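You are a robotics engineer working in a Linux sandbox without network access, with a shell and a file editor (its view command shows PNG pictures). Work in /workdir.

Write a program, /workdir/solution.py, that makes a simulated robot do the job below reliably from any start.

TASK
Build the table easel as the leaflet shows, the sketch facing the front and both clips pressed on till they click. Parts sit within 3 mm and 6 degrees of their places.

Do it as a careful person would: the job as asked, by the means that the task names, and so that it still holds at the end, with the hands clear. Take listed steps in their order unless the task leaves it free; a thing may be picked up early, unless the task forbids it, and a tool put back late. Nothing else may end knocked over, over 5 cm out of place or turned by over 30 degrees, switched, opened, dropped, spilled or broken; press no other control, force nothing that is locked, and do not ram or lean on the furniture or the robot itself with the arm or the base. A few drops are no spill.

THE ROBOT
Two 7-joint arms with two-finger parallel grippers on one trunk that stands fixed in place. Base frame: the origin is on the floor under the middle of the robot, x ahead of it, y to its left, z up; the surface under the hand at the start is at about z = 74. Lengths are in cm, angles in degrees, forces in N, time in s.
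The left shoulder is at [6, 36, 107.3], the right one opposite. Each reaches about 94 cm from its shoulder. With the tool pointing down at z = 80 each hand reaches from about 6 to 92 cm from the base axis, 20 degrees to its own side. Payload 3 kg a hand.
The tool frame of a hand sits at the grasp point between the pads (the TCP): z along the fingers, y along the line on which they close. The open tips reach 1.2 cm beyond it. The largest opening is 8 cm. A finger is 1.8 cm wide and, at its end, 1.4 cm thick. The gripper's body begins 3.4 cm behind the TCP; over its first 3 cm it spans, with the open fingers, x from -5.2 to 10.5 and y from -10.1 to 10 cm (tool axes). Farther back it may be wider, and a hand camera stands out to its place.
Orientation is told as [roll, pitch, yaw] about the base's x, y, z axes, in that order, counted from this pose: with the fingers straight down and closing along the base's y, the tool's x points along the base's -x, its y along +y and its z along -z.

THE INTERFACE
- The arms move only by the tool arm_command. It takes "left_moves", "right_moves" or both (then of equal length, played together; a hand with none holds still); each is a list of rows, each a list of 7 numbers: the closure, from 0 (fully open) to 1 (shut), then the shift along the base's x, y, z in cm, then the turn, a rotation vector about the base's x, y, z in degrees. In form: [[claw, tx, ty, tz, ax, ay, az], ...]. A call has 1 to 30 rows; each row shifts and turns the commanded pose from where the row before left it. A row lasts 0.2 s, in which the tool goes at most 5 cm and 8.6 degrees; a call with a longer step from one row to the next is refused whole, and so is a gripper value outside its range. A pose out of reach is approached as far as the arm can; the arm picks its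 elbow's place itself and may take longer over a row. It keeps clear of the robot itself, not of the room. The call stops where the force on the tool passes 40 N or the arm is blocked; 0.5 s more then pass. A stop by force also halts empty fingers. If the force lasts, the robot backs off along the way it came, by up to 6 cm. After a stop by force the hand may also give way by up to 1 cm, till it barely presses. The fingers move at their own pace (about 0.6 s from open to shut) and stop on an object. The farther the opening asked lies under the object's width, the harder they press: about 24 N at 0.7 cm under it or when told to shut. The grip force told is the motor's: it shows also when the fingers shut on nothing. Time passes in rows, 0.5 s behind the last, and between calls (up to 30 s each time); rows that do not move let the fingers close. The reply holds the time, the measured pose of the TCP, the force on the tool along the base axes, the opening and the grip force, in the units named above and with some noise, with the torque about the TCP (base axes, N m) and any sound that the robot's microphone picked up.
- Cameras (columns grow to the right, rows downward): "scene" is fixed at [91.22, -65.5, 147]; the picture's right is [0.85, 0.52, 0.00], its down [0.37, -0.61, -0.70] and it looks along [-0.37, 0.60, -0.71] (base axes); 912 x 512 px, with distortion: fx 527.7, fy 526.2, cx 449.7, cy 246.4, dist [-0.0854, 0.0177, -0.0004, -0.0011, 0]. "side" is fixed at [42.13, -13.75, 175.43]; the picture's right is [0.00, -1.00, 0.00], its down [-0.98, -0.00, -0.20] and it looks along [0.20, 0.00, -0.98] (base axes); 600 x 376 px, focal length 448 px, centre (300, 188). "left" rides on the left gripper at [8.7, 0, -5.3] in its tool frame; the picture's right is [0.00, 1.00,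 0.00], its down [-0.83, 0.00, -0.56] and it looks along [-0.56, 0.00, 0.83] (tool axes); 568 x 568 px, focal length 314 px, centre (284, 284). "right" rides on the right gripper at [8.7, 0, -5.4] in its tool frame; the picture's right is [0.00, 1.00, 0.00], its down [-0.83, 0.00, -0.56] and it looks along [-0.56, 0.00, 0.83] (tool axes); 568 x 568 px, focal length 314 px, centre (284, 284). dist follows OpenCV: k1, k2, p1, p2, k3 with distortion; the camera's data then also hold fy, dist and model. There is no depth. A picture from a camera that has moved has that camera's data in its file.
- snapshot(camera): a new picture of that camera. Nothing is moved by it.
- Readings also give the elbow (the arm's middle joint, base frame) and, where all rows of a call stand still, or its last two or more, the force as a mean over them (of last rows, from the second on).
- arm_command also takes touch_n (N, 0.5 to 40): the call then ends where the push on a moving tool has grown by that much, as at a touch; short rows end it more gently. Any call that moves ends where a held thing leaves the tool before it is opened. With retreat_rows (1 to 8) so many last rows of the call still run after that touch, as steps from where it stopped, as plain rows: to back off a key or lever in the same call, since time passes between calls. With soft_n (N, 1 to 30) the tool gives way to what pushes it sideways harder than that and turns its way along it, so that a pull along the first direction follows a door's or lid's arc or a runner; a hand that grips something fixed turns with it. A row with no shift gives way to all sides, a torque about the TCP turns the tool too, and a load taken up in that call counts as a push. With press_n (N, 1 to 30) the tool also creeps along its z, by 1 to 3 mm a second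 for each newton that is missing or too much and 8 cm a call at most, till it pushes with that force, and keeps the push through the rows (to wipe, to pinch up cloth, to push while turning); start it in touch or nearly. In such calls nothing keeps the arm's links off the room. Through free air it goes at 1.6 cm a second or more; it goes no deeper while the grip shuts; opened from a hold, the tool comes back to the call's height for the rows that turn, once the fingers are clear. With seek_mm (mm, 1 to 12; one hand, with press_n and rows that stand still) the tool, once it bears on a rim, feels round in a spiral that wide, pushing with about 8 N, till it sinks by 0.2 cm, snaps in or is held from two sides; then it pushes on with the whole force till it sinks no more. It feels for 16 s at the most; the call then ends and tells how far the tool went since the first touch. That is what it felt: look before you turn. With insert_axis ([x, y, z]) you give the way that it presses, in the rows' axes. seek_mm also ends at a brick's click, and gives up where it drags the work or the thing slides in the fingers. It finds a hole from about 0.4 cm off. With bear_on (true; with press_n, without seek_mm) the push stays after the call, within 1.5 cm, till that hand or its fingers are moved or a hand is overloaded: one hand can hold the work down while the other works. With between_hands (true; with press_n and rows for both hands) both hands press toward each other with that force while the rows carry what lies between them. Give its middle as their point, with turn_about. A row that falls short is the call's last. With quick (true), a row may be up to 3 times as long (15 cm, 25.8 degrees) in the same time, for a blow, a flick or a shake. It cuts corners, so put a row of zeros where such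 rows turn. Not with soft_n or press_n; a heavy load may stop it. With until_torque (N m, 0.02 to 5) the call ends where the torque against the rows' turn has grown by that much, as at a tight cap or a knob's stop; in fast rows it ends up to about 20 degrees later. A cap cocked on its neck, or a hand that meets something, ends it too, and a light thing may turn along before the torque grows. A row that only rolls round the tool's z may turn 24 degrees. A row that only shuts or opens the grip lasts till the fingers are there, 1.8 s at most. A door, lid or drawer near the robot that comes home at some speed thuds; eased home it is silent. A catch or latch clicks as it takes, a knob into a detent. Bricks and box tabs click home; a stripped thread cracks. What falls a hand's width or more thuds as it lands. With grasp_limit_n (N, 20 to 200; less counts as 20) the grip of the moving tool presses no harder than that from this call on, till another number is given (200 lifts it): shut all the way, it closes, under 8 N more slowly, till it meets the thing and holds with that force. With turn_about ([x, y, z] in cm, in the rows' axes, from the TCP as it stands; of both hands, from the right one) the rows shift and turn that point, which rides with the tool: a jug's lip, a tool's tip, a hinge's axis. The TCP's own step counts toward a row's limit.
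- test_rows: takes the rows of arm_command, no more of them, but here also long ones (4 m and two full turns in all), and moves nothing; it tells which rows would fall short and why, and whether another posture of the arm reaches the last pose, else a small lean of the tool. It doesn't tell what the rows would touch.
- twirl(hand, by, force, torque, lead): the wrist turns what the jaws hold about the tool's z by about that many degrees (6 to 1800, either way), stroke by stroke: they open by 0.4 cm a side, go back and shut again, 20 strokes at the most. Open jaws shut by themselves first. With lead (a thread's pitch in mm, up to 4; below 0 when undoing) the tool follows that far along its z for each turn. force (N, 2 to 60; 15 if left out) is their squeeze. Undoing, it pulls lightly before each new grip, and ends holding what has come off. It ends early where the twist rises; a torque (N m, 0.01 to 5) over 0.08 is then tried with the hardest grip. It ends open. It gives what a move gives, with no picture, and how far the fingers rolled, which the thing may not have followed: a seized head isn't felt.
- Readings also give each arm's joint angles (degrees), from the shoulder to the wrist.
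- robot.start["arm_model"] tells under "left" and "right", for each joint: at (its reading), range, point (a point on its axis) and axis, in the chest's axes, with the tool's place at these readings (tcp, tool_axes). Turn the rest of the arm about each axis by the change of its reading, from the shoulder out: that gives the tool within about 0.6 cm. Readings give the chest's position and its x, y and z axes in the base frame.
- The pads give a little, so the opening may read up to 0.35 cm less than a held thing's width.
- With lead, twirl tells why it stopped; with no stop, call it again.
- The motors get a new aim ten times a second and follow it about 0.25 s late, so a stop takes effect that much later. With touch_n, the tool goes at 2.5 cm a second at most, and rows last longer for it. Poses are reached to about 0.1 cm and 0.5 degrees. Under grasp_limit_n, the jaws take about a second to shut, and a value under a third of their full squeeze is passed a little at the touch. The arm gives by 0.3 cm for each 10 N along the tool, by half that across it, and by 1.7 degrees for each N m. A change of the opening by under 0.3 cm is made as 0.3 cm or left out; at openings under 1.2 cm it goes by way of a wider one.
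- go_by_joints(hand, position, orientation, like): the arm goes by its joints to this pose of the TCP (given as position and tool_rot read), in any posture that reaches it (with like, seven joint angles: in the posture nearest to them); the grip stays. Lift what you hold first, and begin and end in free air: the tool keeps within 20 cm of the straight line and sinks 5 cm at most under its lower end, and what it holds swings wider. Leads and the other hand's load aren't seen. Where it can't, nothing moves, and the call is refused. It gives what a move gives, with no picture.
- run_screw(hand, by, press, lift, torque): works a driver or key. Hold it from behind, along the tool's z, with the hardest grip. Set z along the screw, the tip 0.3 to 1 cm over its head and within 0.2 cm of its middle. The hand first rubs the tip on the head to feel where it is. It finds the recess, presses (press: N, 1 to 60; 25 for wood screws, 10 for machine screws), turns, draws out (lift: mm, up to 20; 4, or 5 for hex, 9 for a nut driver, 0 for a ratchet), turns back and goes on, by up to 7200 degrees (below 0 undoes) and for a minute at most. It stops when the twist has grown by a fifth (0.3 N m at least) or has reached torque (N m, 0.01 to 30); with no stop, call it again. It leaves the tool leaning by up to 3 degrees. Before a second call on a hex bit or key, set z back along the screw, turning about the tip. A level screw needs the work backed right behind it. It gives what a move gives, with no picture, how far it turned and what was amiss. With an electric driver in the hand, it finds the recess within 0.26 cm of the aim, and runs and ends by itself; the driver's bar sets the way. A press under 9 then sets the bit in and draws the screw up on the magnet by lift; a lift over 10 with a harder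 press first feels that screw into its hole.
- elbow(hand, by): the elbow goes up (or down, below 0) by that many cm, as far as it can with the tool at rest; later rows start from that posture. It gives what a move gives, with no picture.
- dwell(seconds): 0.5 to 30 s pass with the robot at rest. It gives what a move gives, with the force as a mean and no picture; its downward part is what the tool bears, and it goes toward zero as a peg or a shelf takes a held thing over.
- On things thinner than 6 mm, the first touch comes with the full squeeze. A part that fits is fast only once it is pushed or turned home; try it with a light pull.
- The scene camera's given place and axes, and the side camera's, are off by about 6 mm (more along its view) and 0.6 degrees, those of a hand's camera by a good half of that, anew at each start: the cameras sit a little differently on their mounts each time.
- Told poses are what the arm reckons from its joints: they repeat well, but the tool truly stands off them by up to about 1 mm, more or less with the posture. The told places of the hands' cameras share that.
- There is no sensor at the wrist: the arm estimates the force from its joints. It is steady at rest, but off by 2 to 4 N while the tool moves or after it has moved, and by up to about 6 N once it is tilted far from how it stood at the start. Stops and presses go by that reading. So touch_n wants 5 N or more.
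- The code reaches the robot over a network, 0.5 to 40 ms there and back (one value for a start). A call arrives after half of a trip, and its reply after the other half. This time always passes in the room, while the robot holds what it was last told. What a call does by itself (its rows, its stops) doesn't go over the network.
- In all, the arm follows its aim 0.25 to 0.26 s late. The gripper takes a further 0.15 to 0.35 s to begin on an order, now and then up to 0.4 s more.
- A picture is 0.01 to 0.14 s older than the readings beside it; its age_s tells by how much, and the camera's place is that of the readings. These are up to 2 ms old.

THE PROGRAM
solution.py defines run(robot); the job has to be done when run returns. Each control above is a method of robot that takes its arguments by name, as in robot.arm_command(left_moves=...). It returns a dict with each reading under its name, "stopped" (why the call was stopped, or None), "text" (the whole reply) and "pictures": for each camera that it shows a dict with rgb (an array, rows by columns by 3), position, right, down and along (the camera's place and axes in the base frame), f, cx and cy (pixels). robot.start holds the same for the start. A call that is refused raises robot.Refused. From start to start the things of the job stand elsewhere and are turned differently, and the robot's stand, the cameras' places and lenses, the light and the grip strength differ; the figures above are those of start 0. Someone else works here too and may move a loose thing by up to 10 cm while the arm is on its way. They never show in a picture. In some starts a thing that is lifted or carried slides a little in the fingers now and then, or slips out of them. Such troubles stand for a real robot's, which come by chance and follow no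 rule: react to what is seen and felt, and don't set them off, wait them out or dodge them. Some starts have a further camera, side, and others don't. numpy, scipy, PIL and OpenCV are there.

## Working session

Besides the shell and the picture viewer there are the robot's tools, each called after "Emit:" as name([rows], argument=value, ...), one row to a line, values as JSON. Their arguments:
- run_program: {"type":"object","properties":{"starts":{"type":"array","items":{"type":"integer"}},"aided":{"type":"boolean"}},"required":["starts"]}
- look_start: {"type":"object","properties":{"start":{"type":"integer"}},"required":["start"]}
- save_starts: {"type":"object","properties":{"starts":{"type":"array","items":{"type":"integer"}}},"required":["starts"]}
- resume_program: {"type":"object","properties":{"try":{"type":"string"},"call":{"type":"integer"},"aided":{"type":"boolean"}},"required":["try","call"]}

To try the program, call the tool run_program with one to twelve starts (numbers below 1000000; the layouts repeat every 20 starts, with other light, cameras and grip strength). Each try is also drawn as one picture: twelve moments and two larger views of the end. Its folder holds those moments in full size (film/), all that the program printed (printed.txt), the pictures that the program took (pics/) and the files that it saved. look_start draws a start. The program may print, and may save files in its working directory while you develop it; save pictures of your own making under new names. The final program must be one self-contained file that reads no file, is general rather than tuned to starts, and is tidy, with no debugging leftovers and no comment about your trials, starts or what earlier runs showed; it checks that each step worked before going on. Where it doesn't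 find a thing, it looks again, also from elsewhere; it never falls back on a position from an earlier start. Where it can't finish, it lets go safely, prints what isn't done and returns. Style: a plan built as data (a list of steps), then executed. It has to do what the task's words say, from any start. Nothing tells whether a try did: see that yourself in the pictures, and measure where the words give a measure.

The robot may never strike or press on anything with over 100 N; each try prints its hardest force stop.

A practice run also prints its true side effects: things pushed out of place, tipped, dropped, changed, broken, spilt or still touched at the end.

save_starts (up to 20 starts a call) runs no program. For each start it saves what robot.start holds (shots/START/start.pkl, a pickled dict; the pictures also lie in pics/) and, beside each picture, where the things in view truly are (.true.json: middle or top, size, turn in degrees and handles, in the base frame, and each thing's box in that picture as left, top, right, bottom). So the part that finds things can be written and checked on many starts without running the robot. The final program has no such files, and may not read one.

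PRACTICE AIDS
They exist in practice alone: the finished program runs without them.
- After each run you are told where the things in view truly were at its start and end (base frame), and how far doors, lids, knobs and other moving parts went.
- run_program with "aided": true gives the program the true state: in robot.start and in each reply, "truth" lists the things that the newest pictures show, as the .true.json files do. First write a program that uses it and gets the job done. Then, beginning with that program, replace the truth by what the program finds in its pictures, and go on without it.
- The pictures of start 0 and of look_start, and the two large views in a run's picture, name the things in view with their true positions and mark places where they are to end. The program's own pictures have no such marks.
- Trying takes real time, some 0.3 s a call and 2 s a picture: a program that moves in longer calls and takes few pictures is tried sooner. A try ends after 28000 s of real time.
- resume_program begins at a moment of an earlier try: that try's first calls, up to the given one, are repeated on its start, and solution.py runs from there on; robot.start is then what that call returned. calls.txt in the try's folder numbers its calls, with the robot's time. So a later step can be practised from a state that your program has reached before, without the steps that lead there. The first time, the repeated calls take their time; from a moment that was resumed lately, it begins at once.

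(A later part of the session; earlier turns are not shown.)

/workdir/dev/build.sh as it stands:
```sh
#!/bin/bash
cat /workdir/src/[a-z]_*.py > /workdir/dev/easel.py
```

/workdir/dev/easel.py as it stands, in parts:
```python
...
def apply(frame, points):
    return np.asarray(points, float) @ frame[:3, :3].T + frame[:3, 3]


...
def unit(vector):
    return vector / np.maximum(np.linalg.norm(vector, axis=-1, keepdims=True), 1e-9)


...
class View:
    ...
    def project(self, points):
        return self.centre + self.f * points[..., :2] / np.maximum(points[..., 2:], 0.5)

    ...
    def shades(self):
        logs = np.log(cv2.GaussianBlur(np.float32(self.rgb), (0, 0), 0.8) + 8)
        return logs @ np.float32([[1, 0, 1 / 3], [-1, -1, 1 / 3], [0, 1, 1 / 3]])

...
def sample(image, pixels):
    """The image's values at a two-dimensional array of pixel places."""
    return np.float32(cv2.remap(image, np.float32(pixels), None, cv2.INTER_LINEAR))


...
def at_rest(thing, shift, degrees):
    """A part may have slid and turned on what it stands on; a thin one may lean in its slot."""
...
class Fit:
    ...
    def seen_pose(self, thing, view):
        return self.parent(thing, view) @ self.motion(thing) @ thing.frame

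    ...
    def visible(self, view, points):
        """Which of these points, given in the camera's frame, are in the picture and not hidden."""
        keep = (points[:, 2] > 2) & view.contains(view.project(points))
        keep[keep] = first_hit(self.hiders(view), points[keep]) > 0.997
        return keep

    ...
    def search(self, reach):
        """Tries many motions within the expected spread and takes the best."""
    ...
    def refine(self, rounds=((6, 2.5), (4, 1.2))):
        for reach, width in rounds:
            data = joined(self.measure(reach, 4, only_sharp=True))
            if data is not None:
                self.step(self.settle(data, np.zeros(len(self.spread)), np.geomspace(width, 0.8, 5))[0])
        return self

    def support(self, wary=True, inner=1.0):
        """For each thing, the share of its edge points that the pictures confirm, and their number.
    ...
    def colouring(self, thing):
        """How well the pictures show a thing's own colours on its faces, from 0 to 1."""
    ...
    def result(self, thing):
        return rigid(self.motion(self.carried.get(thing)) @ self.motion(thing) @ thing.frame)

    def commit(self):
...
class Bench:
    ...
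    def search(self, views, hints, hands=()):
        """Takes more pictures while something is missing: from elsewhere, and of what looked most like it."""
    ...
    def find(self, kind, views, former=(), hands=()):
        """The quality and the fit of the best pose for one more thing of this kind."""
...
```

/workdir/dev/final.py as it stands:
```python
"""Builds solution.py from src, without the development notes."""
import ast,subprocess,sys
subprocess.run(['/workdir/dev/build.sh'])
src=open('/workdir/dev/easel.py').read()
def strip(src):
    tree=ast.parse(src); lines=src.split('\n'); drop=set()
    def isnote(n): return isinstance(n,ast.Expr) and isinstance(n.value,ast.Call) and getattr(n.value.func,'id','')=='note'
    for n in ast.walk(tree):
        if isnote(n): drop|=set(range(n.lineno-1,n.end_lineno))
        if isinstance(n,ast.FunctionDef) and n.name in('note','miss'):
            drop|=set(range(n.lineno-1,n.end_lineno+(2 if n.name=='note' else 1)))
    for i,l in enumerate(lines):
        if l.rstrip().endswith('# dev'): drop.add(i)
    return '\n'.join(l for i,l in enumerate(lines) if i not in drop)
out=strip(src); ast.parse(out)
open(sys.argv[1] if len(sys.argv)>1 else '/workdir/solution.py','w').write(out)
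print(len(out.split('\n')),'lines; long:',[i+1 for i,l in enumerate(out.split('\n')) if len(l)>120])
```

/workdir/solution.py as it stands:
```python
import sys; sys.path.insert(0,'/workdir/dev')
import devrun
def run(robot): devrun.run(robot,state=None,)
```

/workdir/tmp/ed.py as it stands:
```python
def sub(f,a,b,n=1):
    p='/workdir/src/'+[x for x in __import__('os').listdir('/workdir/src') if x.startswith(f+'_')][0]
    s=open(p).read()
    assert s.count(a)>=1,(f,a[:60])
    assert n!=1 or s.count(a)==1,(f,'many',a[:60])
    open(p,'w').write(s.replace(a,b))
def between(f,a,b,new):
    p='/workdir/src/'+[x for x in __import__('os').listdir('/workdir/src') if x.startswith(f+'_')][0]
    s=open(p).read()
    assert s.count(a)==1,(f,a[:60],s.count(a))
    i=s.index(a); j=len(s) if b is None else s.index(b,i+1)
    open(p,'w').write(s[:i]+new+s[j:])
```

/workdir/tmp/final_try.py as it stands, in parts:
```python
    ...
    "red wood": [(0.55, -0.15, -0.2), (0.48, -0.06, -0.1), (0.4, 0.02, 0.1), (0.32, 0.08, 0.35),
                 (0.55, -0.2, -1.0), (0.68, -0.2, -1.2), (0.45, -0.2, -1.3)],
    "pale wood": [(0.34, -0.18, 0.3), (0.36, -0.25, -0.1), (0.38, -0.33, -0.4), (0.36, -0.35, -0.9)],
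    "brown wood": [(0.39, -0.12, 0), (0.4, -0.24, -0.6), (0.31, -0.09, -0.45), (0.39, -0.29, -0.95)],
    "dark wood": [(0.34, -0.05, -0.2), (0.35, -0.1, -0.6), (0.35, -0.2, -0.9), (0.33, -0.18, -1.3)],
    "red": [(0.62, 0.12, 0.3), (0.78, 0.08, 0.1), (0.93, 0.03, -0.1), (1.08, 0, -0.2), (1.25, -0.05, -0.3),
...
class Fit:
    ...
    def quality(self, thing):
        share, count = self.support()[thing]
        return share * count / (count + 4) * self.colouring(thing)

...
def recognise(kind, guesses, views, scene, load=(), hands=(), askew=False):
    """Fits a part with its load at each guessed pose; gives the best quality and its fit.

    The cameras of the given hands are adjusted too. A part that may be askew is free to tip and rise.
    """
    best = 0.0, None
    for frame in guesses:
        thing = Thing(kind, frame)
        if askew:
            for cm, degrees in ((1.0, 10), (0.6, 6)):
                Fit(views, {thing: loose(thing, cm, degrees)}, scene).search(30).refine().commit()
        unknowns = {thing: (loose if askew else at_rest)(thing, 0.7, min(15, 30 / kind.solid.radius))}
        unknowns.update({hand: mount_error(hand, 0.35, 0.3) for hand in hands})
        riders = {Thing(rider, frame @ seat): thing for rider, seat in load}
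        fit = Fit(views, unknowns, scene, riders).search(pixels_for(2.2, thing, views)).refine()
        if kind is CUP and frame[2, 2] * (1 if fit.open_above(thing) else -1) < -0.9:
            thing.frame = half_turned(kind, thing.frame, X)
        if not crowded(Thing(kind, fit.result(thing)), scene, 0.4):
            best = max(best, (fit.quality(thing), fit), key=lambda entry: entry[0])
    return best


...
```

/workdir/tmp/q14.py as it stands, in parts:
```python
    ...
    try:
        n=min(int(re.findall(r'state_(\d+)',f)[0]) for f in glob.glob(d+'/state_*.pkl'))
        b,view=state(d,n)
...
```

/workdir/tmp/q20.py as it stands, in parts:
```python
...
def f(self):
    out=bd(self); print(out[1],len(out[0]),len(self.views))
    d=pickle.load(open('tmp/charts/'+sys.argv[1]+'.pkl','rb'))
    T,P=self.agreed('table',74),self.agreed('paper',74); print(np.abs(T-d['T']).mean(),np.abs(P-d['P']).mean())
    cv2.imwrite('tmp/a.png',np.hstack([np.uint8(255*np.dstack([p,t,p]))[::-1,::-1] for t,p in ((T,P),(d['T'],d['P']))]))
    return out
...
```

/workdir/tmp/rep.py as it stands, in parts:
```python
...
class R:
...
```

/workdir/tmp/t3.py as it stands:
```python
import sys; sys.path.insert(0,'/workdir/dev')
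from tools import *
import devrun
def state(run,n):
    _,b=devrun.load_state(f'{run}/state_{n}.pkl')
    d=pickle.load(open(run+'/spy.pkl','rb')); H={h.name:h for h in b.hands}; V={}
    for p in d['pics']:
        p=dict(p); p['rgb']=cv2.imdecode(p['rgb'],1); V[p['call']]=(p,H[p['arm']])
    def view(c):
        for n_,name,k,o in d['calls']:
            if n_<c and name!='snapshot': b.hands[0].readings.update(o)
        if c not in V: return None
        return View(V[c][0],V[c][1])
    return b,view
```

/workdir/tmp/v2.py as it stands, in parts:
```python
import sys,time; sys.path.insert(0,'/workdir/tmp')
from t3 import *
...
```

View /workdir/runs/056_start213/film.png

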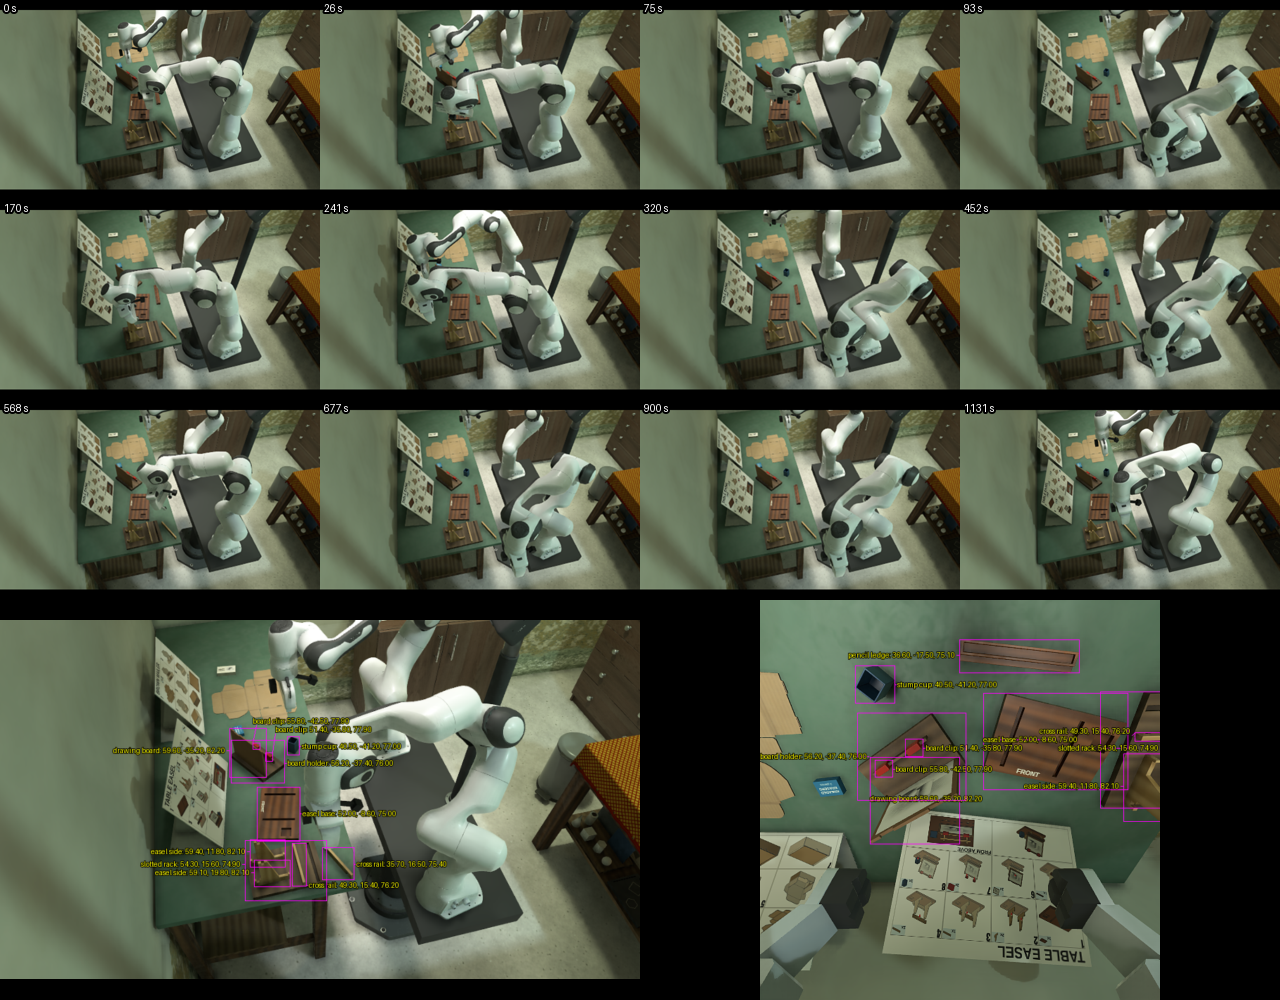

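```bash
cd /workdir; sed -n 14,60p tmp/t3.py; cat > tmp/v3.py <<'EOF'
import sys,time; sys.path.insert(0,'/workdir/tmp')
from t3 import *
np.set_printoptions(precision=2,suppress=True,linewidth=160)
b,view=state('runs/056_start213',100)
V=[v for v in (view(c) for c in range(3,25)) if v]
print(len(V),[h.table_shade for h in b.hands])
q,fit=b.find(RACK,V)
t=fit.things[0]
print(q,fit.support(),fit.support(wary=False),[fit.colouring(x) for x in fit.things],fit.result(t))
fit.commit()
for x in fit.things+b.things:
  for hand in b.hands:
    sh=[]
    for v in V:
        if v.hand is not hand: continue
        f=Fit([v],{},b.things+fit.things); frame=f.seen_pose(x,v); p=apply(frame,x.kind.skin)
        k=(-(x.kind.skin_normals@frame[:3,:3].T*unit(p)).sum(1)>0.2)&~x.kind.papered; p=p[k]; p=p[f.visible(v,p)]
        if len(p): sh.append(sample(v.shades(),v.project(p)[None])[0]-hand.table_shade)
    if sh: sh=np.vstack(sh); print(x.kind.name,hand.name,len(sh),np.percentile(sh,[15,50,85],axis=0).T.ravel())
ims=[v.rgb for v in V[:8]]
cv2.imwrite('tmp/a.png',np.vstack([np.hstack(ims[0:8:2]),np.hstack(ims[1:8:2])])[::1,::1,::-1][::2,::2] if 0 else cv2.resize(np.vstack([np.hstack(ims[0:8:2]),np.hstack(ims[1:8:2])])[:,:,::-1],None,fx=0.66,fy=0.66))
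EOF
python3 tmp/v3.py
```

```text
    return b,view
10 [array([-0.25, -0.26,  4.33], dtype=float32), array([-0.27, -0.22,  4.34], dtype=float32)]
0.40214147654535987 {<easel.Thing object at 0x7f9f8637f2f0>: (np.float64(0.6994219653179193), np.float64(2076.0)), <easel.Thing object at 0x7f9f82d85950>: (np.float64(0.9085903083700443), np.float64(454.0)), <easel.Thing object at 0x7f9f82d859d0>: (np.float64(0.9156521739130437), np.float64(575.0))} {<easel.Thing object at 0x7f9f8637f2f0>: (np.float64(0.6994219653179193), np.float64(2076.0)), <easel.Thing object at 0x7f9f82d85950>: (np.float64(0.9085903083700443), np.float64(454.0)), <easel.Thing object at 0x7f9f82d859d0>: (np.float64(0.9156521739130437), np.float64(575.0))} [np.float64(0.5760704347206256), np.float64(0.9130060512595016), np.float64(0.9439633234712975)] [[ 0.04  1.   -0.   54.23]
 [-1.    0.04 -0.   15.75]
 [-0.    0.    1.   73.99]
 [ 0.    0.    0.    1.  ]]
rack left 7045 [ 0.36  0.37  0.39 -0.05 -0.    0.03 -0.28  0.07  0.27]
rack right 3416 [ 0.32  0.36  0.38 -0.18 -0.08 -0.04 -0.91 -0.19  0.07]
side left 822 [ 0.34  0.37  0.4  -0.28 -0.24 -0.16 -0.32  0.02  0.41]
side right 216 [ 0.36  0.41  0.44 -0.38 -0.32 -0.21 -0.66 -0.34 -0.04]
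side left 1571 [ 0.36  0.39  0.41 -0.34 -0.29 -0.18 -0.38 -0.15  0.34]
side right 1075 [ 0.39  0.41  0.43 -0.37 -0.31 -0.23 -0.47 -0.28 -0.1 ]
base left 5340 [ 0.42  0.53  0.59 -0.13 -0.05  0.03 -0.33  0.09  0.31]
base right 7138 [ 0.37  0.46  0.54 -0.12 -0.02  0.08 -0.21  0.08  0.43]
holder left 462 [ 0.27  0.36  0.41 -0.15 -0.07 -0.02 -1.11 -0.49  0.33]
holder right 3444 [ 0.32  0.36  0.38 -0.13 -0.03  0.01 -0.94  0.07  0.25]
board left 101 [ 0.4   0.43  0.44 -0.26 -0.24 -0.17 -0.99 -0.76 -0.5 ]
board right 1831 [ 0.38  0.4   0.42 -0.29 -0.24 -0.11 -0.81 -0.63  0.02]
clip right 232 [ 0.58  0.95  1.15 -0.27 -0.01  0.13 -0.99 -0.06  0.57]
clip right 246 [ 0.74  0.97  1.22 -0.19 -0.07  0.1  -0.81 -0.3   0.36]
ledge left 275 [ 0.26  0.51  0.59 -0.17 -0.1  -0.02 -0.56 -0.15  0.21]
ledge right 1868 [ 0.34  0.46  0.64 -0.19 -0.04  0.04 -1.03  0.04  0.38]
rail left 785 [ 0.26  0.33  0.38 -0.34 -0.23 -0.08 -0.67 -0.41  0.78]
rail right 45 [ 0.23  0.31  0.35 -0.29 -0.25 -0.17 -0.45 -0.11  0.18]
rail left 497 [ 0.37  0.39  0.4  -0.19 -0.1  -0.07 -0.1   0.58  0.77]
rail right 161 [ 0.36  0.37  0.41 -0.27 -0.19 -0.14 -0.24  0.38  0.54]
cup left 4 [-0.15 -0.13 -0.11  0.16  0.18  0.21 -0.59 -0.39 -0.27]
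cup right 861 [-0.33 -0.21 -0.01  0.18  0.29  0.52 -1.39 -0.72  0.01]
```

View /workdir/tmp/a.png

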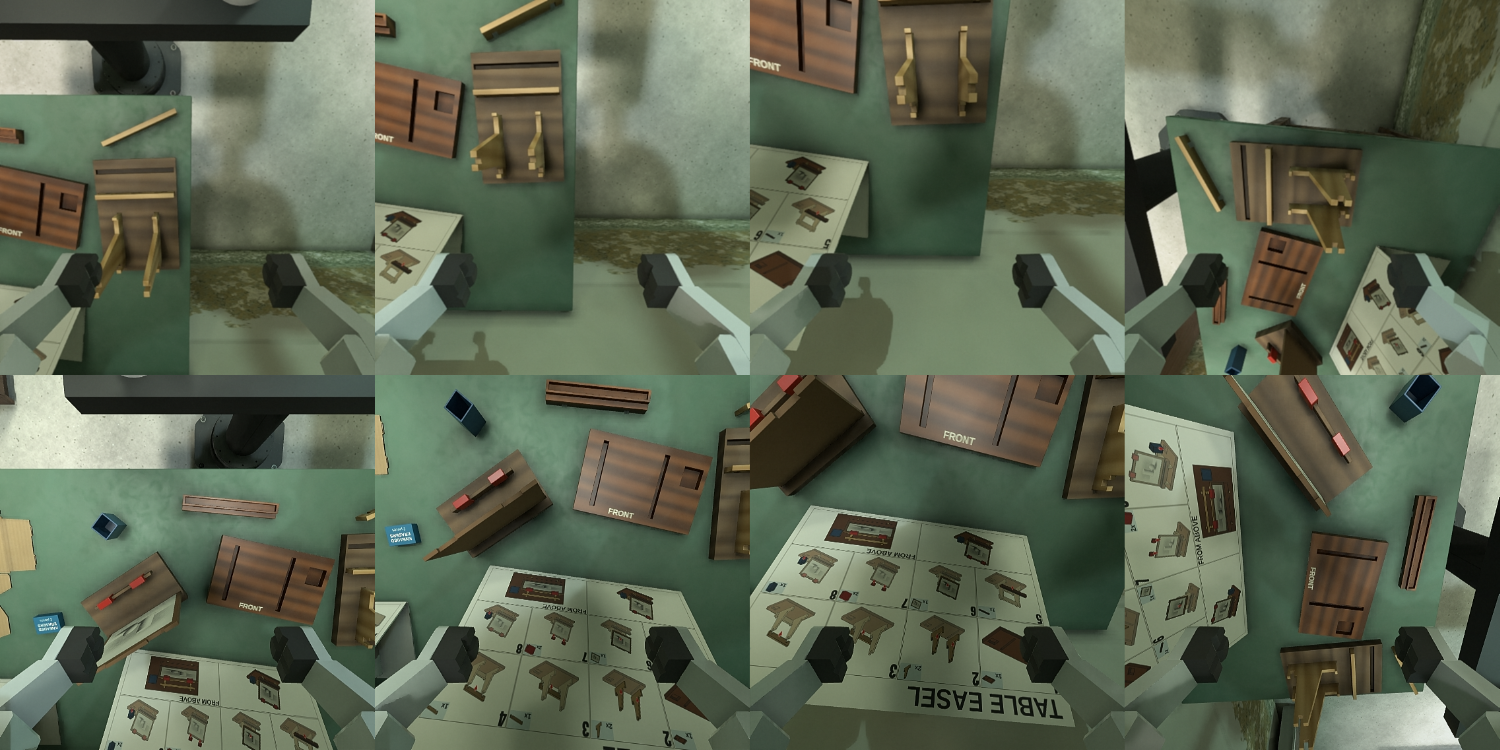

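```bash
cd /workdir; cat > tmp/v4.py <<'EOF'
import glob,re,collections,numpy as np
Q=collections.defaultdict(list)
for f in sorted(glob.glob('/workdir/runs/0[45][0-9]_start*/log.txt')):
    L=open(f).read().split('\n')
    if not L[0].startswith('24 '): continue
    first=next((l for l in L if '====' in l),'')
    for l in L:
        if '====' in l: break
        m=re.match(r'(\d+) \S+ found (\w+) ([\d.]+)',l)
        if m: Q[m[2]].append((float(m[3]),int(m[1]),f.split('/')[-2]))
    if not first.startswith('24 '): print(f.split('/')[-2],first,[re.sub(r' \[.*','',l) for l in L if 'found' in l and not l.startswith('24 ')][:4])
for k,v in Q.items():
    v.sort(); print(k,len(v),np.percentile([x[0] for x in v],[5,25,50]).round(2),[(a,c) for a,b,c in v[:4]])
EOF
python3 tmp/v4.py; grep -v "measure\|at \[" runs/056_start219/log.txt | head -60 | cut -c1-100 | grep -v found | head -40
```

```text
050_start155 88 185s ==== left side ['88 185s found cup 0.57', '353 540s found board 0.77']
054_start210 39 76s ==== left side ['39 76s found ledge 0.71', '128 200s found side 0.96']
056_start213 100 198s ==== left side []
056_start216 39 76s ==== right side ['39 76s found ledge 0.63']
056_start219 66 133s ==== right side ['66 133s found ledge 0.63']
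base 56 [0.89 0.92 0.94] [(0.87, '050_start167'), (0.87, '054_start205'), (0.88, '051_start179'), (0.89, '049_start99')]
rack 55 [0.61 0.68 0.74] [(0.52, '050_start153'), (0.58, '056_start212'), (0.6, '056_start214'), (0.62, '054_start207')]
holder 56 [0.66 0.8  0.84] [(0.51, '050_start153'), (0.57, '056_start213'), (0.63, '056_start223'), (0.67, '054_start200')]
side 110 [0.77 0.83 0.86] [(0.68, '051_start167'), (0.69, '050_start167'), (0.72, '050_start167'), (0.72, '051_start167')]
board 55 [0.68 0.76 0.79] [(0.63, '051_start155'), (0.64, '051_start167'), (0.65, '050_start167'), (0.69, '054_start200')]
clip 112 [0.77 0.82 0.85] [(0.64, '050_start153'), (0.69, '051_start167'), (0.71, '050_start167'), (0.76, '049_start99')]
ledge 56 [0.65 0.72 0.78] [(0.63, '056_start216'), (0.63, '056_start219'), (0.64, '054_start207'), (0.65, '049_start101')]
rail 112 [0.76 0.85 0.87] [(0.65, '050_start167'), (0.65, '051_start167'), (0.72, '051_start176'), (0.75, '056_start220')]
cup 56 [0.66 0.72 0.77] [(0.57, '050_start155'), (0.65, '051_start155'), (0.66, '050_start157'), (0.66, '051_start157')]
24 25s seeking base 0 False 0
24 25s seeking base 8 False 0.9
24 25s seeking rack 0 False 0
24 25s seeking rack 8 False 0.73
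24 25s seeking holder 0 False 0
24 25s seeking holder 8 False 0.91
24 25s seeking side 6 False 0.84
24 25s seeking side 4 False 0.8
24 25s seeking board 3 False 0.79
24 25s seeking clip 4 False 0.81
24 25s seeking clip 3 False 0.79
24 25s seeking ledge 1 False 0.15
24 25s seeking ledge 14 False 0.49
24 25s seeking ledge 1 True 0.49
24 25s seeking ledge 0 True 0.49
24 25s seeking ledge 8 True 0.49
24 25s seeking rail 4 False 0.86
24 25s seeking rail 3 False 0.02
24 25s seeking rail 14 False 0.85
24 25s seeking cup 1 False 0
24 25s seeking cup 14 False 0.72
24 25s seeking ledge 1 False 0.15
24 25s seeking ledge 14 False 0.5
24 25s seeking ledge 1 True 0.5
24 25s seeking ledge 0 True 0.5
24 25s seeking ledge 8 True 0.5
39 75s seeking ledge 1 False 0.13
39 75s seeking ledge 14 False 0.59
39 75s seeking ledge 1 True 0.59
39 75s seeking ledge 0 True 0.59
39 75s seeking ledge 8 True 0.59
51 99s seeking ledge 1 False 0.12
51 99s seeking ledge 14 False 0.6
51 99s seeking ledge 1 True 0.6
51 99s seeking ledge 0 True 0.6
51 99s seeking ledge 8 True 0.6
66 133s seeking ledge 1 False 0.12
66 133s seeking ledge 14 False 0.63
66 133s ==== right side
66 133s way right side put in left [0 0.7 12.3] 0.9 0.07 [46.71 -4.19 74.81] None
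```

```bash
cd /workdir; cat > tmp/v5.py <<'EOF'
import sys,time,glob,re; sys.path.insert(0,'/workdir/tmp')
from t3 import *
np.set_printoptions(precision=2,suppress=True,linewidth=160)
out={}
for run in sorted(glob.glob('runs/05[0146]_start*'))+sorted(glob.glob('runs/049_start*')):
    ns=sorted(int(re.search(r'state_(\d+)',f)[1]) for f in glob.glob(run+'/state_*.pkl'))
    if not ns or not os.path.exists(run+'/spy.pkl'): continue
    b,view=state(run,ns[0])
    V=[v for v in (view(c) for c in range(3,25)) if v]
    if '213' in run:
        q,fit=b.find(RACK,V); b.things+=fit.commit().things
    row={}
    for x in b.things:
        fit=Fit(V,{x:at_rest(x,0.1,1)},b.things).refine()
        sh=[]
        for v in V:
            frame=fit.seen_pose(x,v); p=apply(frame,x.kind.skin)
            area=-(x.kind.skin_normals@frame[:3,:3].T*unit(p)).sum(1)/(p**2).sum(1)
            k=np.flatnonzero((area>0)&~x.kind.papered); k=k[fit.visible(v,p[k])]
            if len(k): sh.append(np.c_[sample(v.shades(),v.project(p[k])[None])[0]-v.hand.table_shade,area[k]])
        row.setdefault(x.kind.name,[]).append((fit.support()[x][0],fit.support(wary=False)[x][0],fit.colouring(x),np.vstack(sh)))
    out[run]=row
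    print(run[5:],' '.join(f'{k} {v[0][0]:.2f}/{v[0][2]:.2f}' for k,v in row.items()),flush=True)
pickle.dump(out,open('tmp/shades.pkl','wb'))
EOF
sed -i '1s/glob,re/glob,re,os/' tmp/v5.py; time python3 tmp/v5.py
```

```text
050_start152 base 0.98/0.97 rack 0.91/0.93 holder 0.91/0.93 side 0.93/0.91 board 0.80/0.97 clip 0.95/0.94 ledge 0.91/0.87 rail 0.99/0.89 cup 0.90/0.96
050_start153 base 0.94/0.96 rack 0.81/0.74 holder 0.72/0.69 side 0.90/0.93 board 0.83/0.93 clip 0.88/0.95 ledge 0.89/0.88 rail 0.95/0.91 cup 0.79/0.88
050_start154 base 0.97/0.95 rack 0.94/0.92 holder 0.92/0.93 side 0.98/0.92 board 0.84/0.92 clip 0.93/0.92 ledge 0.96/0.81 rail 0.98/0.92 cup 0.86/0.91
050_start157 base 0.98/0.96 rack 0.86/0.93 holder 0.95/0.92 side 0.93/0.96 board 0.87/0.96 clip 0.94/0.92 ledge 0.89/0.79 rail 0.99/0.98 cup 0.79/0.83
050_start158 base 0.98/0.95 rack 0.91/0.93 holder 0.95/0.94 side 0.95/0.92 board 0.84/0.98 clip 0.99/0.93 ledge 0.98/0.83 rail 0.98/0.92 cup 0.90/0.89
050_start163 base 0.97/0.96 rack 0.90/0.92 holder 0.91/0.88 side 0.95/0.91 board 0.83/0.99 clip 0.97/0.96 ledge 0.95/0.93 rail 0.99/0.94 cup 0.94/0.91
050_start164 base 0.99/0.96 rack 0.84/0.95 holder 0.96/0.94 side 0.94/0.90 board 0.91/0.96 clip 0.89/0.90 ledge 0.90/0.77 rail 0.97/0.91 cup 0.81/0.93
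050_start166 base 0.98/0.97 rack 0.83/0.94 holder 0.96/0.93 side 0.95/0.94 board 0.78/0.97 clip 0.96/0.95 ledge 0.97/0.82 rail 0.98/0.90 cup 0.82/0.96
050_start167 base 0.94/0.96 rack 0.79/0.93 holder 0.84/0.93 side 0.83/0.87 board 0.70/0.94 clip 0.90/0.87 ledge 0.90/0.83 rail 0.74/0.84 cup 0.88/0.89
050_start168 base 0.98/0.95 rack 0.91/0.93 holder 0.94/0.88 side 0.93/0.89 board 0.80/0.98 clip 0.95/0.96 ledge 0.94/0.86 rail 0.99/0.94 cup 0.93/0.92
050_start169 base 0.97/0.95 rack 0.91/0.94 holder 0.93/0.94 side 0.96/0.93 board 0.80/0.97 clip 0.94/0.94 ledge 0.94/0.79 rail 0.98/0.90 cup 0.89/0.89
051_start155 base 0.98/0.96 rack 0.91/0.92 holder 0.84/0.90 side 0.95/0.91 board 0.75/0.96 clip 0.95/0.93 ledge 0.91/0.91 rail 0.97/0.91 cup 0.74/0.86
051_start157 base 0.94/0.96 rack 0.85/0.93 holder 0.89/0.92 side 0.92/0.96 board 0.84/0.96 clip 0.88/0.93 ledge 0.93/0.78 rail 0.99/0.98 cup 0.78/0.83
051_start167 base 0.95/0.96 rack 0.79/0.93 holder 0.85/0.92 side 0.83/0.87 board 0.69/0.94 clip 0.90/0.88 ledge 0.91/0.83 rail 0.77/0.85 cup 0.89/0.89
051_start168 base 0.98/0.95 rack 0.91/0.93 holder 0.94/0.88 side 0.93/0.89 board 0.80/0.98 clip 0.95/0.96 ledge 0.93/0.85 rail 0.99/0.94 cup 0.90/0.92
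051_start170 base 0.96/0.96 rack 0.86/0.89 holder 0.89/0.87 side 0.95/0.94 board 0.88/0.94 clip 0.95/0.93 ledge 0.79/0.94 rail 0.97/0.95 cup 0.87/0.79
051_start171 base 0.99/0.96 rack 0.88/0.92 holder 0.95/0.91 side 0.93/0.94 board 0.82/0.96 clip 0.95/0.93 ledge 0.92/0.83 rail 0.98/0.97 cup 0.83/0.92
051_start172 base 0.98/0.97 rack 0.82/0.90 holder 0.94/0.94 side 0.93/0.97 board 0.84/0.95 clip 0.92/0.93 ledge 0.93/0.88 rail 0.99/0.97 cup 0.87/0.94
051_start176 base 0.97/0.96 rack 0.91/0.96 holder 0.96/0.94 side 0.91/0.88 board 0.83/0.96 clip 0.97/0.89 ledge 0.95/0.85 rail 0.94/0.81 cup 0.90/0.85
051_start179 base 0.90/0.96 rack 0.91/0.94 holder 0.91/0.89 side 0.95/0.89 board 0.89/0.95 clip 0.90/0.92 ledge 0.94/0.88 rail 0.97/0.93 cup 0.84/0.87
051_start180 base 0.99/0.97 rack 0.92/0.94 holder 0.96/0.86 side 0.96/0.94 board 0.76/0.97 clip 0.96/0.93 ledge 0.92/0.85 rail 0.96/0.88 cup 0.84/0.90
051_start181 base 0.98/0.96 rack 0.91/0.92 holder 0.97/0.95 side 0.96/0.94 board 0.88/0.98 clip 0.94/0.94 ledge 0.92/0.75 rail 0.99/0.92 cup 0.87/0.89
051_start182 base 0.98/0.96 rack 0.87/0.95 holder 0.95/0.90 side 0.96/0.96 board 0.88/0.98 clip 0.98/0.93 ledge 0.95/0.92 rail 0.95/0.91 cup 0.88/0.94
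054_start200 base 0.97/0.97 rack 0.94/0.93 holder 0.87/0.78 side 0.96/0.95 board 0.73/0.96 clip 0.94/0.95 ledge 0.90/0.85 rail 0.92/0.90 cup 0.74/0.89
054_start201 base 0.99/0.96 rack 0.91/0.94 holder 0.97/0.95 side 0.96/0.92 board 0.90/0.98 clip 0.97/0.94 ledge 0.93/0.76 rail 0.98/0.94 cup 0.90/0.90
054_start202 base 0.98/0.95 rack 0.88/0.95 holder 0.95/0.95 side 0.96/0.95 board 0.84/0.98 clip 0.95/0.94 ledge 0.96/0.92 rail 0.98/0.89 cup 0.88/0.95
054_start203 base 0.97/0.96 rack 0.89/0.92 holder 0.94/0.85 side 0.90/0.93 board 0.80/0.98 clip 0.94/0.96 ledge 0.96/0.93 rail 0.98/0.97 cup 0.94/0.92
054_start204 base 0.99/0.96 rack 0.85/0.94 holder 0.97/0.95 side 0.96/0.91 board 0.92/0.96 clip 0.95/0.90 ledge 0.94/0.76 rail 0.98/0.89 cup 0.88/0.95
054_start205 base 0.92/0.94 rack 0.85/0.91 holder 0.90/0.92 side 0.94/0.93 board 0.86/0.96 clip 0.96/0.92 ledge 0.94/0.78 rail 0.99/0.92 cup 0.82/0.87
054_start206 base 0.98/0.97 rack 0.82/0.94 holder 0.97/0.92 side 0.96/0.94 board 0.83/0.97 clip 0.98/0.95 ledge 0.97/0.86 rail 0.98/0.94 cup 0.87/0.95
054_start207 base 0.97/0.94 rack 0.81/0.90 holder 0.92/0.95 side 0.95/0.92 board 0.91/0.96 clip 0.89/0.93 rail 0.89/0.91 cup 0.89/0.88 ledge 0.91/0.68
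054_start208 base 0.98/0.96 rack 0.83/0.89 holder 0.94/0.85 side 0.94/0.91 board 0.80/0.96 clip 0.98/0.96 ledge 0.93/0.81 rail 0.99/0.98 cup 0.85/0.89
054_start209 base 0.97/0.95 rack 0.90/0.93 holder 0.95/0.94 side 0.97/0.94 board 0.83/0.97 clip 0.98/0.96 ledge 0.95/0.75 rail 0.97/0.90 cup 0.87/0.91
054_start210 base 0.95/0.95 rack 0.80/0.91 holder 0.84/0.90 side 0.96/0.95 board 0.91/0.96 clip 0.94/0.92 rail 0.90/0.91 cup 0.83/0.80 ledge 0.92/0.67
054_start211 base 0.98/0.96 rack 0.91/0.92 holder 0.96/0.90 side 0.94/0.91 board 0.78/0.97 clip 0.97/0.92 ledge 0.93/0.81 rail 0.99/0.95 cup 0.87/0.88
056_start212 base 0.98/0.97 rack 0.78/0.89 holder 0.94/0.91 side 0.91/0.94 board 0.81/0.97 clip 0.93/0.94 ledge 0.93/0.82 rail 0.99/0.97 cup 0.84/0.96
056_start213 base 0.95/0.97 holder 0.87/0.67 board 0.88/0.96 clip 0.95/0.94 ledge 0.94/0.84 rail 0.97/0.88 cup 0.90/0.91 rack 0.70/0.58 side 0.90/0.91
056_start214 base 0.98/0.95 rack 0.89/0.87 holder 0.84/0.90 side 0.98/0.92 board 0.81/0.91 clip 0.94/0.94 ledge 0.96/0.84 rail 0.97/0.93 cup 0.82/0.86
056_start215 base 0.98/0.97 rack 0.88/0.92 holder 0.91/0.93 side 0.90/0.90 board 0.85/0.97 clip 0.98/0.93 ledge 0.93/0.89 rail 0.97/0.89 cup 0.80/0.87
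056_start216 base 0.97/0.96 rack 0.90/0.92 holder 0.95/0.95 side 0.93/0.94 board 0.89/0.96 clip 0.94/0.92 rail 0.96/0.86 cup 0.83/0.89 ledge 0.90/0.57
056_start217 base 0.99/0.96 rack 0.87/0.92 holder 0.94/0.95 side 0.95/0.95 board 0.88/0.96 clip 0.96/0.95 ledge 0.90/0.72 rail 0.99/0.95 cup 0.88/0.88
056_start218 base 0.99/0.95 rack 0.84/0.89 holder 0.94/0.93 side 0.89/0.94 board 0.84/0.98 clip 0.95/0.95 ledge 0.97/0.81 rail 0.99/0.95 cup 0.83/0.86
056_start219 base 0.95/0.94 rack 0.88/0.94 holder 0.96/0.96 side 0.93/0.92 board 0.84/0.96 clip 0.92/0.92 rail 0.98/0.88 cup 0.86/0.85 ledge 0.76/0.65
056_start220 base 0.94/0.97 rack 0.89/0.93 holder 0.93/0.87 side 0.94/0.96 board 0.80/0.98 clip 0.96/0.94 ledge 0.92/0.85 rail 0.97/0.88 cup 0.86/0.90
056_start223 base 0.97/0.96 rack 0.89/0.94 holder 0.87/0.73 side 0.90/0.94 board 0.77/0.96 clip 0.95/0.97 ledge 0.95/0.95 rail 0.99/0.99 cup 0.90/0.94
056_start230 base 0.96/0.96 rack 0.88/0.91 holder 0.86/0.86 side 0.93/0.94 board 0.89/0.88 clip 0.96/0.93 ledge 0.93/0.79 rail 0.97/0.94 cup 0.87/0.82
056_start235 base 0.99/0.96 rack 0.91/0.93 holder 0.86/0.86 side 0.93/0.96 board 0.81/0.97 clip 0.98/0.95 ledge 0.96/0.88 rail 0.97/0.92 cup 0.85/0.91
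049_start100 base 0.97/0.97 rack 0.92/0.94 holder 0.93/0.87 side 0.94/0.94 board 0.76/0.98 clip 0.97/0.93 ledge 0.90/0.86 rail 0.98/0.88 cup 0.85/0.89
049_start101 base 0.98/0.96 rack 0.92/0.92 holder 0.97/0.92 side 0.92/0.95 board 0.87/0.97 clip 0.98/0.92 ledge 0.93/0.70 rail 0.98/0.95 cup 0.87/0.91
049_start116 base 0.98/0.96 rack 0.86/0.90 holder 0.95/0.94 side 0.95/0.95 board 0.89/0.97 clip 0.99/0.92 ledge 0.93/0.86 rail 0.96/0.92 cup 0.89/0.86
049_start123 base 0.98/0.96 rack 0.89/0.91 holder 0.94/0.79 side 0.92/0.93 board 0.79/0.97 clip 0.96/0.97 ledge 0.95/0.94 rail 1.00/0.98 cup 0.93/0.93
049_start130 base 0.97/0.96 rack 0.90/0.93 holder 0.91/0.92 side 0.96/0.93 board 0.90/0.97 clip 0.96/0.93 ledge 0.95/0.78 rail 0.97/0.92 cup 0.88/0.88
049_start143 base 0.96/0.96 rack 0.90/0.93 holder 0.94/0.88 side 0.93/0.93 board 0.81/0.98 clip 0.94/0.96 ledge 0.94/0.94 rail 0.99/0.97 cup 0.93/0.91
049_start98 base 0.99/0.95 rack 0.87/0.89 holder 0.94/0.93 side 0.94/0.95 board 0.85/0.96 clip 0.96/0.91 ledge 0.94/0.83 rail 0.99/0.96 cup 0.92/0.89
049_start99 base 0.93/0.96 rack 0.86/0.89 holder 0.93/0.93 side 0.96/0.95 board 0.88/0.96 clip 0.91/0.92 ledge 0.93/0.88 rail 0.98/0.93 cup 0.81/0.86
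real	2m48.705s
user	3m26.041s
sys	0m2.359s
```

```bash
cd /workdir; cat > tmp/v6.py <<'EOF'
import sys,pickle; sys.path.insert(0,'/workdir/dev')
import numpy as np, easel
np.set_printoptions(precision=2,suppress=True,linewidth=160)
D=pickle.load(open('tmp/shades.pkl','rb'))
COL={k.name:k.colour for k in easel.KIT}
def like(sh,S):
    odds={n:(1+(((sh[:,None,:3]-np.array(t))/easel.SHADE_SPREAD)**2).sum(-1).min(1)/5)**-4 for n,t in S.items()}
    best=np.max(list(odds.values()),0)+1e-3
    return {n:o/best for n,o in odds.items()}
def score(S):
    for k in COL:
        v=[(np.average(like(e[3][::3],S)[COL[k]],weights=e[3][::3,3]),r[5:]) for r,row in D.items() for e in row.get(k,[])[:1]]
        v.sort(); print(k,np.round([x[0] for x in v[:4]]+[np.median([x[0] for x in v])],2),[x[1] for x in v[:3]])
if __name__=='__main__':
  from scipy.cluster.vq import kmeans2
  for k,runs in dict(ledge=['056_start216','056_start219','054_start210','054_start207','049_start101'],rack=['056_start213','050_start153'],holder=['056_start213','050_start153','056_start223','054_start200'],cup=['051_start170','054_start210']).items():
    for r in runs:
        sh=D['runs/'+r][k][0][3]; l=like(sh,easel.SHADES); bad=l[COL[k]]<0.5
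        c,lab=kmeans2(sh[bad,:3]/easel.SHADE_SPREAD,3,seed=0,minit='++')
        print(k,r,*[f'{c[i]*easel.SHADE_SPREAD} {sh[bad][lab==i,3].sum()/sh[:,3].sum():.2f} {max(l,key=lambda n:l[n][bad][lab==i].mean())};' for i in range(3)])
  score(easel.SHADES)
EOF
python3 tmp/v6.py
```

```text
ledge 056_start216 [ 0.42 -0.32 -1.13] 0.05 brown wood; [ 0.21 -0.14 -0.89] 0.05 dark wood; [ 0.38 -0.11 -0.27] 0.37 brown wood;
ledge 056_start219 [ 0.18 -0.12 -0.77] 0.06 paper; [ 0.39 -0.22 -0.79] 0.06 brown wood; [ 0.34 -0.09 -0.39] 0.25 dark wood;
ledge 054_start210 [ 0.35 -0.11 -0.37] 0.19 brown wood; [ 0.36 -0.26 -1.16] 0.10 brown wood; [ 0.12 -0.09 -0.87] 0.07 paper;
ledge 054_start207 [ 0.18 -0.15 -0.99] 0.07 dark wood; [ 0.38 -0.11 -0.31] 0.21 brown wood; [ 0.41 -0.28 -1.08] 0.05 brown wood;
ledge 049_start101 [ 0.37 -0.12 -0.33] 0.14 brown wood; [ 0.42 -0.29 -0.99] 0.09 brown wood; [ 0.19 -0.14 -0.81] 0.08 dark wood;
rack 056_start213 [0.36 0.01 0.17] 0.48 red wood; [ 0.18 -0.07 -0.58] 0.01 paper; [ 0.4  -0.17 -0.24] 0.03 brown wood;
rack 050_start153 [0.36 0.01 0.15] 0.20 red wood; [ 0.18 -0.02 -0.35] 0.02 paper; [ 0.38 -0.16 -0.22] 0.04 brown wood;
holder 056_start213 [ 0.5  -0.21 -0.89] 0.01 red wood; [ 0.38 -0.01  0.22] 0.30 red wood; [ 0.19 -0.05 -0.44] 0.02 paper;
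holder 050_start153 [0.22 0.   0.09] 0.02 paper; [ 0.41 -0.03  0.08] 0.25 red wood; [ 0.18 -0.06 -0.76] 0.02 paper;
holder 056_start223 [ 0.43 -0.05 -0.04] 0.22 red wood; [ 0.15 -0.05 -0.68] 0.01 paper; [ 0.21 -0.05 -0.42] 0.02 paper;
holder 054_start200 [ 0.65 -0.08 -0.26] 0.02 red wood; [ 0.19 -0.04 -0.39] 0.03 paper; [ 0.41 -0.05 -0.04] 0.13 red wood;
cup 051_start170 [-0.09  0.05 -0.69] 0.11 table; [-0.09  0.52 -2.14] 0.02 blue; [-0.03  0.06 -0.27] 0.06 table;
cup 054_start210 [-0.08  0.06 -0.53] 0.06 table; [ 0.31  0.39 -1.87] 0.06 paper; [ 0.13  0.46 -1.71] 0.08 blue;
base [0.94 0.94 0.94 0.95 0.96] ['056_start219', '054_start205', '054_start207']
rack [0.58 0.74 0.88 0.89 0.93] ['056_start213', '050_start153', '056_start214']
holder [0.68 0.71 0.74 0.78 0.92] ['056_start213', '050_start153', '056_start223']
side [0.87 0.88 0.88 0.89 0.93] ['050_start167', '051_start167', '051_start176']
board [0.85 0.86 0.86 0.87 0.93] ['056_start223', '056_start214', '054_start200']
clip [0.82 0.85 0.86 0.88 0.94] ['051_start167', '051_start176', '050_start164']
ledge [0.57 0.64 0.66 0.68 0.83] ['056_start216', '056_start219', '054_start210']
rail [0.84 0.84 0.84 0.86 0.93] ['051_start176', '050_start167', '051_start167']
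cup [0.79 0.81 0.81 0.83 0.9 ] ['054_start210', '056_start230', '051_start170']
```

```bash
cd /workdir; cat > tmp/v7.py <<'EOF'
import sys; sys.path.insert(0,'/workdir/tmp')
from v6 import *
S={k:list(v) for k,v in easel.SHADES.items()}
S['dark wood'].append((0.36,0,0.15)); S['red wood'].append((0.42,-0.1,-0.35))
score(S)
EOF
python3 tmp/v7.py; cat tmp/rep.py | head -40; ls dev tmp | tr '\n' ' ' | cut -c1-1500; ls shots | tr '\n' ' '
```

```text
base [0.94 0.94 0.95 0.95 0.96] ['054_start205', '054_start207', '054_start210']
rack [0.86 0.86 0.88 0.89 0.92] ['056_start212', '054_start208', '056_start218']
holder [0.81 0.86 0.86 0.86 0.93] ['056_start223', '049_start143', '051_start168']
side [0.87 0.88 0.88 0.89 0.93] ['050_start167', '051_start167', '051_start176']
board [0.83 0.85 0.85 0.86 0.91] ['056_start223', '056_start214', '054_start200']
clip [0.82 0.85 0.86 0.88 0.94] ['051_start167', '051_start176', '050_start164']
ledge [0.72 0.73 0.75 0.76 0.85] ['054_start210', '056_start216', '056_start217']
rail [0.84 0.84 0.84 0.85 0.93] ['051_start176', '050_start167', '051_start167']
cup [0.79 0.81 0.81 0.83 0.9 ] ['054_start210', '056_start230', '051_start170']
# replays a recorded try offline; reports memory
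import sys,resource,time; sys.path.insert(0,'/workdir/dev')
import pickle,cv2,numpy as np,easel,devrun
def rss():
class End(BaseException): pass
class R:
    class Refused(Exception): pass
    def __init__(s,run,upto):
        d=pickle.load(open('/workdir/runs/'+run+'/spy.pkl','rb')); s.calls=d['calls']; s.start=d['start']; s.n=0; s.upto=upto
        s.pics={p['call']:p for p in d['pics'] if p['call']<=upto}; s.hw=0
    def __getattr__(s,name):
        def g(**k):
            if s.n>=min(s.upto,len(s.calls)): raise End
            n,nm,kk,o=s.calls[s.n]
            if nm!=name: print('diverged at',n,name,nm); raise End
            s.n+=1; o=dict(o)
            if name=='snapshot':
                p=dict(s.pics.pop(n)); p['rgb']=cv2.imdecode(p['rgb'],1); o['pictures']={k['camera']:p}
            s.mem(name)
            return o
        return g
    def mem(s,what):
        now,hw=rss()
        if hw>s.hw+15: print('MEM',s.n,what,now,hw,f'{time.process_time():.0f}s',flush=True); s.hw=hw
if __name__=='__main__':
    print('after import',rss()); r=R(sys.argv[1],int(sys.argv[2])); print('after load',rss())
    def note(*a):
        r.mem(' '.join(devrun.fmt(x) for x in a)[:50])
        if len(sys.argv)>3 and a[0] in sys.argv[3].split(','): print(r.n,*map(devrun.fmt,a))
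    easel.note=note
    try: easel.run(r)
    except End: pass
    print('end',r.n,rss(),time.process_time())
dev: __pycache__ ba.py basic.py build.sh devrun.py dims.py easel.py exp1.py exp2.py exp3.py exp4.py final.py rect.py scen.py sheet.py spy.py stub.sh tools.py  tmp: a.png b.png ba.pkl back.pkl brief.sh cal.pkl cal.py cal2.pkl calls.py charts col.pkl col.py creep.py d1.py diag.py e.py e1.py e2.py e3.py e4.py e5.py e6.py e7.py e8.py e_new1.py e_new2.py e_new3.py e_new4.py easel_old.py ed.py edit1.py edit10.py edit11.py edit12.py edit13.py edit14.py edit15.py edit16.py edit17.py edit18.py edit19.py edit2.py edit20.py edit21.py edit22.py edit3.py edit4.py edit9.py f155.pkl fallback_027.py fallback_029.py fallback_046.py final_049.py final_try.py found.pkl m.py mc.py mc1.txt mc2.py mc2.txt mem.sh mont.py o1.txt o2.txt ortho.py ov.py overview.py pics.py plot.py q1.py q10.py q11.py q12.py q13.py q14.py q15.py q16.py q17.py q18.py q19.py q2.py q20.py q3.py q4.py q5.py q6.py q7.py q8.py q9.py rep.py replay.py seqs.pkl shades.pkl side0.png side1.png src_v1 src_v10 src_v11 src_v12 src_v13 src_v14 src_v2 src_v3 src_v4 src_v5 src_v6 src_v7 src_v8 src_v9 t1.py t10.py t11.py t12.py t13.py t14.py t15.py t2.py t3.py t4.py t5.py t6.py t7.py t8.py t9.py u1.py u2.py u3.py v1.py v2.py v3.py v4.py v5.py v6.py v7.py v8.py w1.py w2.py w3.py w4.py w5.py x1.py x2.py x3.py x4.py x5.py y1.py y2.py y3.py z1.py z2.py z3.py z4.py z5.py z6.py 
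0 1 10 11 12 13 14 15 16 17 18 19 2 3 4 5 6 7 8 9 
```

```bash
cd /workdir/tmp; cat > e_new5.py <<'EOF'
from ed import *
sub('c','''(0.55, -0.2, -1.0), (0.68, -0.2, -1.2), (0.45, -0.2, -1.3)],''','''(0.42, -0.1, -0.35), (0.55, -0.2, -1.0), (0.68, -0.2, -1.2), (0.45, -0.2, -1.3)],''')
sub('c','''"dark wood": [(0.34, -0.05, -0.2),''','''"dark wood": [(0.36, 0, 0.15), (0.34, -0.05, -0.2),''')
sub('e','''            best = max(best, (fit.quality(thing), fit), key=lambda entry: entry[0])
''','''            qualities = [fit.quality(each) for each in fit.things]
            best = max(best, (max(qualities[0], np.mean(qualities)), fit), key=lambda entry: entry[0])
''')
sub('e','''    The cameras of the given hands are adjusted too. A part that may be askew is free to tip and rise.
''','''    A load that is seen where it belongs vouches for the part under it. The cameras of the given hands are
    adjusted too. A part that may be askew is free to tip and rise.
''')
EOF
python3 e_new5.py; cd ..; dev/build.sh; python3 dev/final.py tmp/final_try.py
cat > tmp/v8.py <<'EOF'
import sys,re,time; sys.path.insert(0,'/workdir/tmp')
from rep import *
for run in sys.argv[1:]:
    r=R(run,24); r.mem=lambda *a:None; got=[]; t0=time.process_time()
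    easel.note=lambda *a:got.append(a) if a[0]=='found' else None
    try: easel.run(r)
    except End: pass
    old=[(m[1],np.array(m[2].split(),float)) for m in (re.search(r'found (\w+) \S+ \[(.*?)\]',l) for l in open(f'/workdir/runs/{run}/log.txt')) if m]
    print(run,len(got),f'{time.process_time()-t0:.0f}s',' '.join(f"{a[1][:4]} {a[2]:.2f}"+('' if min([np.linalg.norm(a[3]-p) for k,p in old if k==a[1]],default=9)<0.4 else f'!{a[3].round(1)}') for a in got),flush=True)
EOF
export OMP_NUM_THREADS=1 OPENBLAS_NUM_THREADS=1; (python3 tmp/v8.py 056_start213 056_start216 056_start219 054_start210 054_start207 056_start223 > tmp/o1.txt 2>&1 &  python3 tmp/v8.py 050_start153 051_start155 051_start167 056_start212 056_start214 054_start200 > tmp/o2.txt 2>&1; wait); cat tmp/o1.txt tmp/o2.txt
```

```text
2571 lines; long: []
056_start213 12 26s base 0.94 rack 0.77![54.2 15.7 74.9] hold 0.86 side 0.84![59.4 11.9 82.1] side 0.77![59.  19.9 82.2] boar 0.75 clip 0.89 clip 0.86 ledg 0.79 rail 0.74 rail 0.81 cup 0.84
056_start216 12 29s base 0.94 rack 0.85 hold 0.89 side 0.88 side 0.88 boar 0.85 clip 0.84 clip 0.82 ledg 0.70 rail 0.82 rail 0.77 cup 0.75
056_start219 12 28s base 0.91 rack 0.79 hold 0.91 side 0.84 side 0.81 boar 0.78 clip 0.81 clip 0.79 ledg 0.69 rail 0.86 rail 0.85 cup 0.72
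054_start210 12 27s base 0.90 rack 0.80 hold 0.82 side 0.89 side 0.88 boar 0.86 clip 0.83 clip 0.81 ledg 0.66 rail 0.83 rail 0.86 cup 0.66
054_start207 12 27s base 0.90 rack 0.78 hold 0.87 side 0.86 side 0.86 boar 0.86 clip 0.85 clip 0.76 ledg 0.71 rail 0.81 rail 0.90 cup 0.78
056_start223 12 47s base 0.94 rack 0.82 hold 0.81 side 0.84 side 0.81 boar 0.71 clip 0.89 clip 0.89 ledg 0.91 rail 0.97 rail 0.93 cup 0.83
050_start153 12 28s base 0.91 rack 0.74 hold 0.76 side 0.81 side 0.77 boar 0.74 clip 0.80 clip 0.63 ledg 0.77 rail 0.85 rail 0.85 cup 0.71
051_start155 12 45s base 0.95 rack 0.85 hold 0.75 side 0.86 side 0.86 clip 0.87 clip 0.84 ledg 0.84 rail 0.86 rail 0.84 boar 0.71 cup 0.65
051_start167 12 28s base 0.90 rack 0.68 hold 0.79 side 0.72 side 0.68 boar 0.64 clip 0.75 clip 0.70 ledg 0.74 rail 0.66 rail 0.85 cup 0.75
056_start212 12 29s base 0.95 rack 0.74 hold 0.89 side 0.85 side 0.84 boar 0.78 clip 0.85 clip 0.84 ledg 0.80 rail 0.95 rail 0.87 cup 0.80
056_start214 12 26s base 0.94 rack 0.79 hold 0.80 side 0.89 side 0.82 boar 0.70 clip 0.85 clip 0.80 ledg 0.81 rail 0.89 rail 0.85 cup 0.71
054_start200 12 35s base 0.94 rack 0.88 hold 0.78 side 0.91 side 0.85 boar 0.69 clip 0.86 clip 0.81 ledg 0.79 rail 0.82 rail 0.81 cup 0.66
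```

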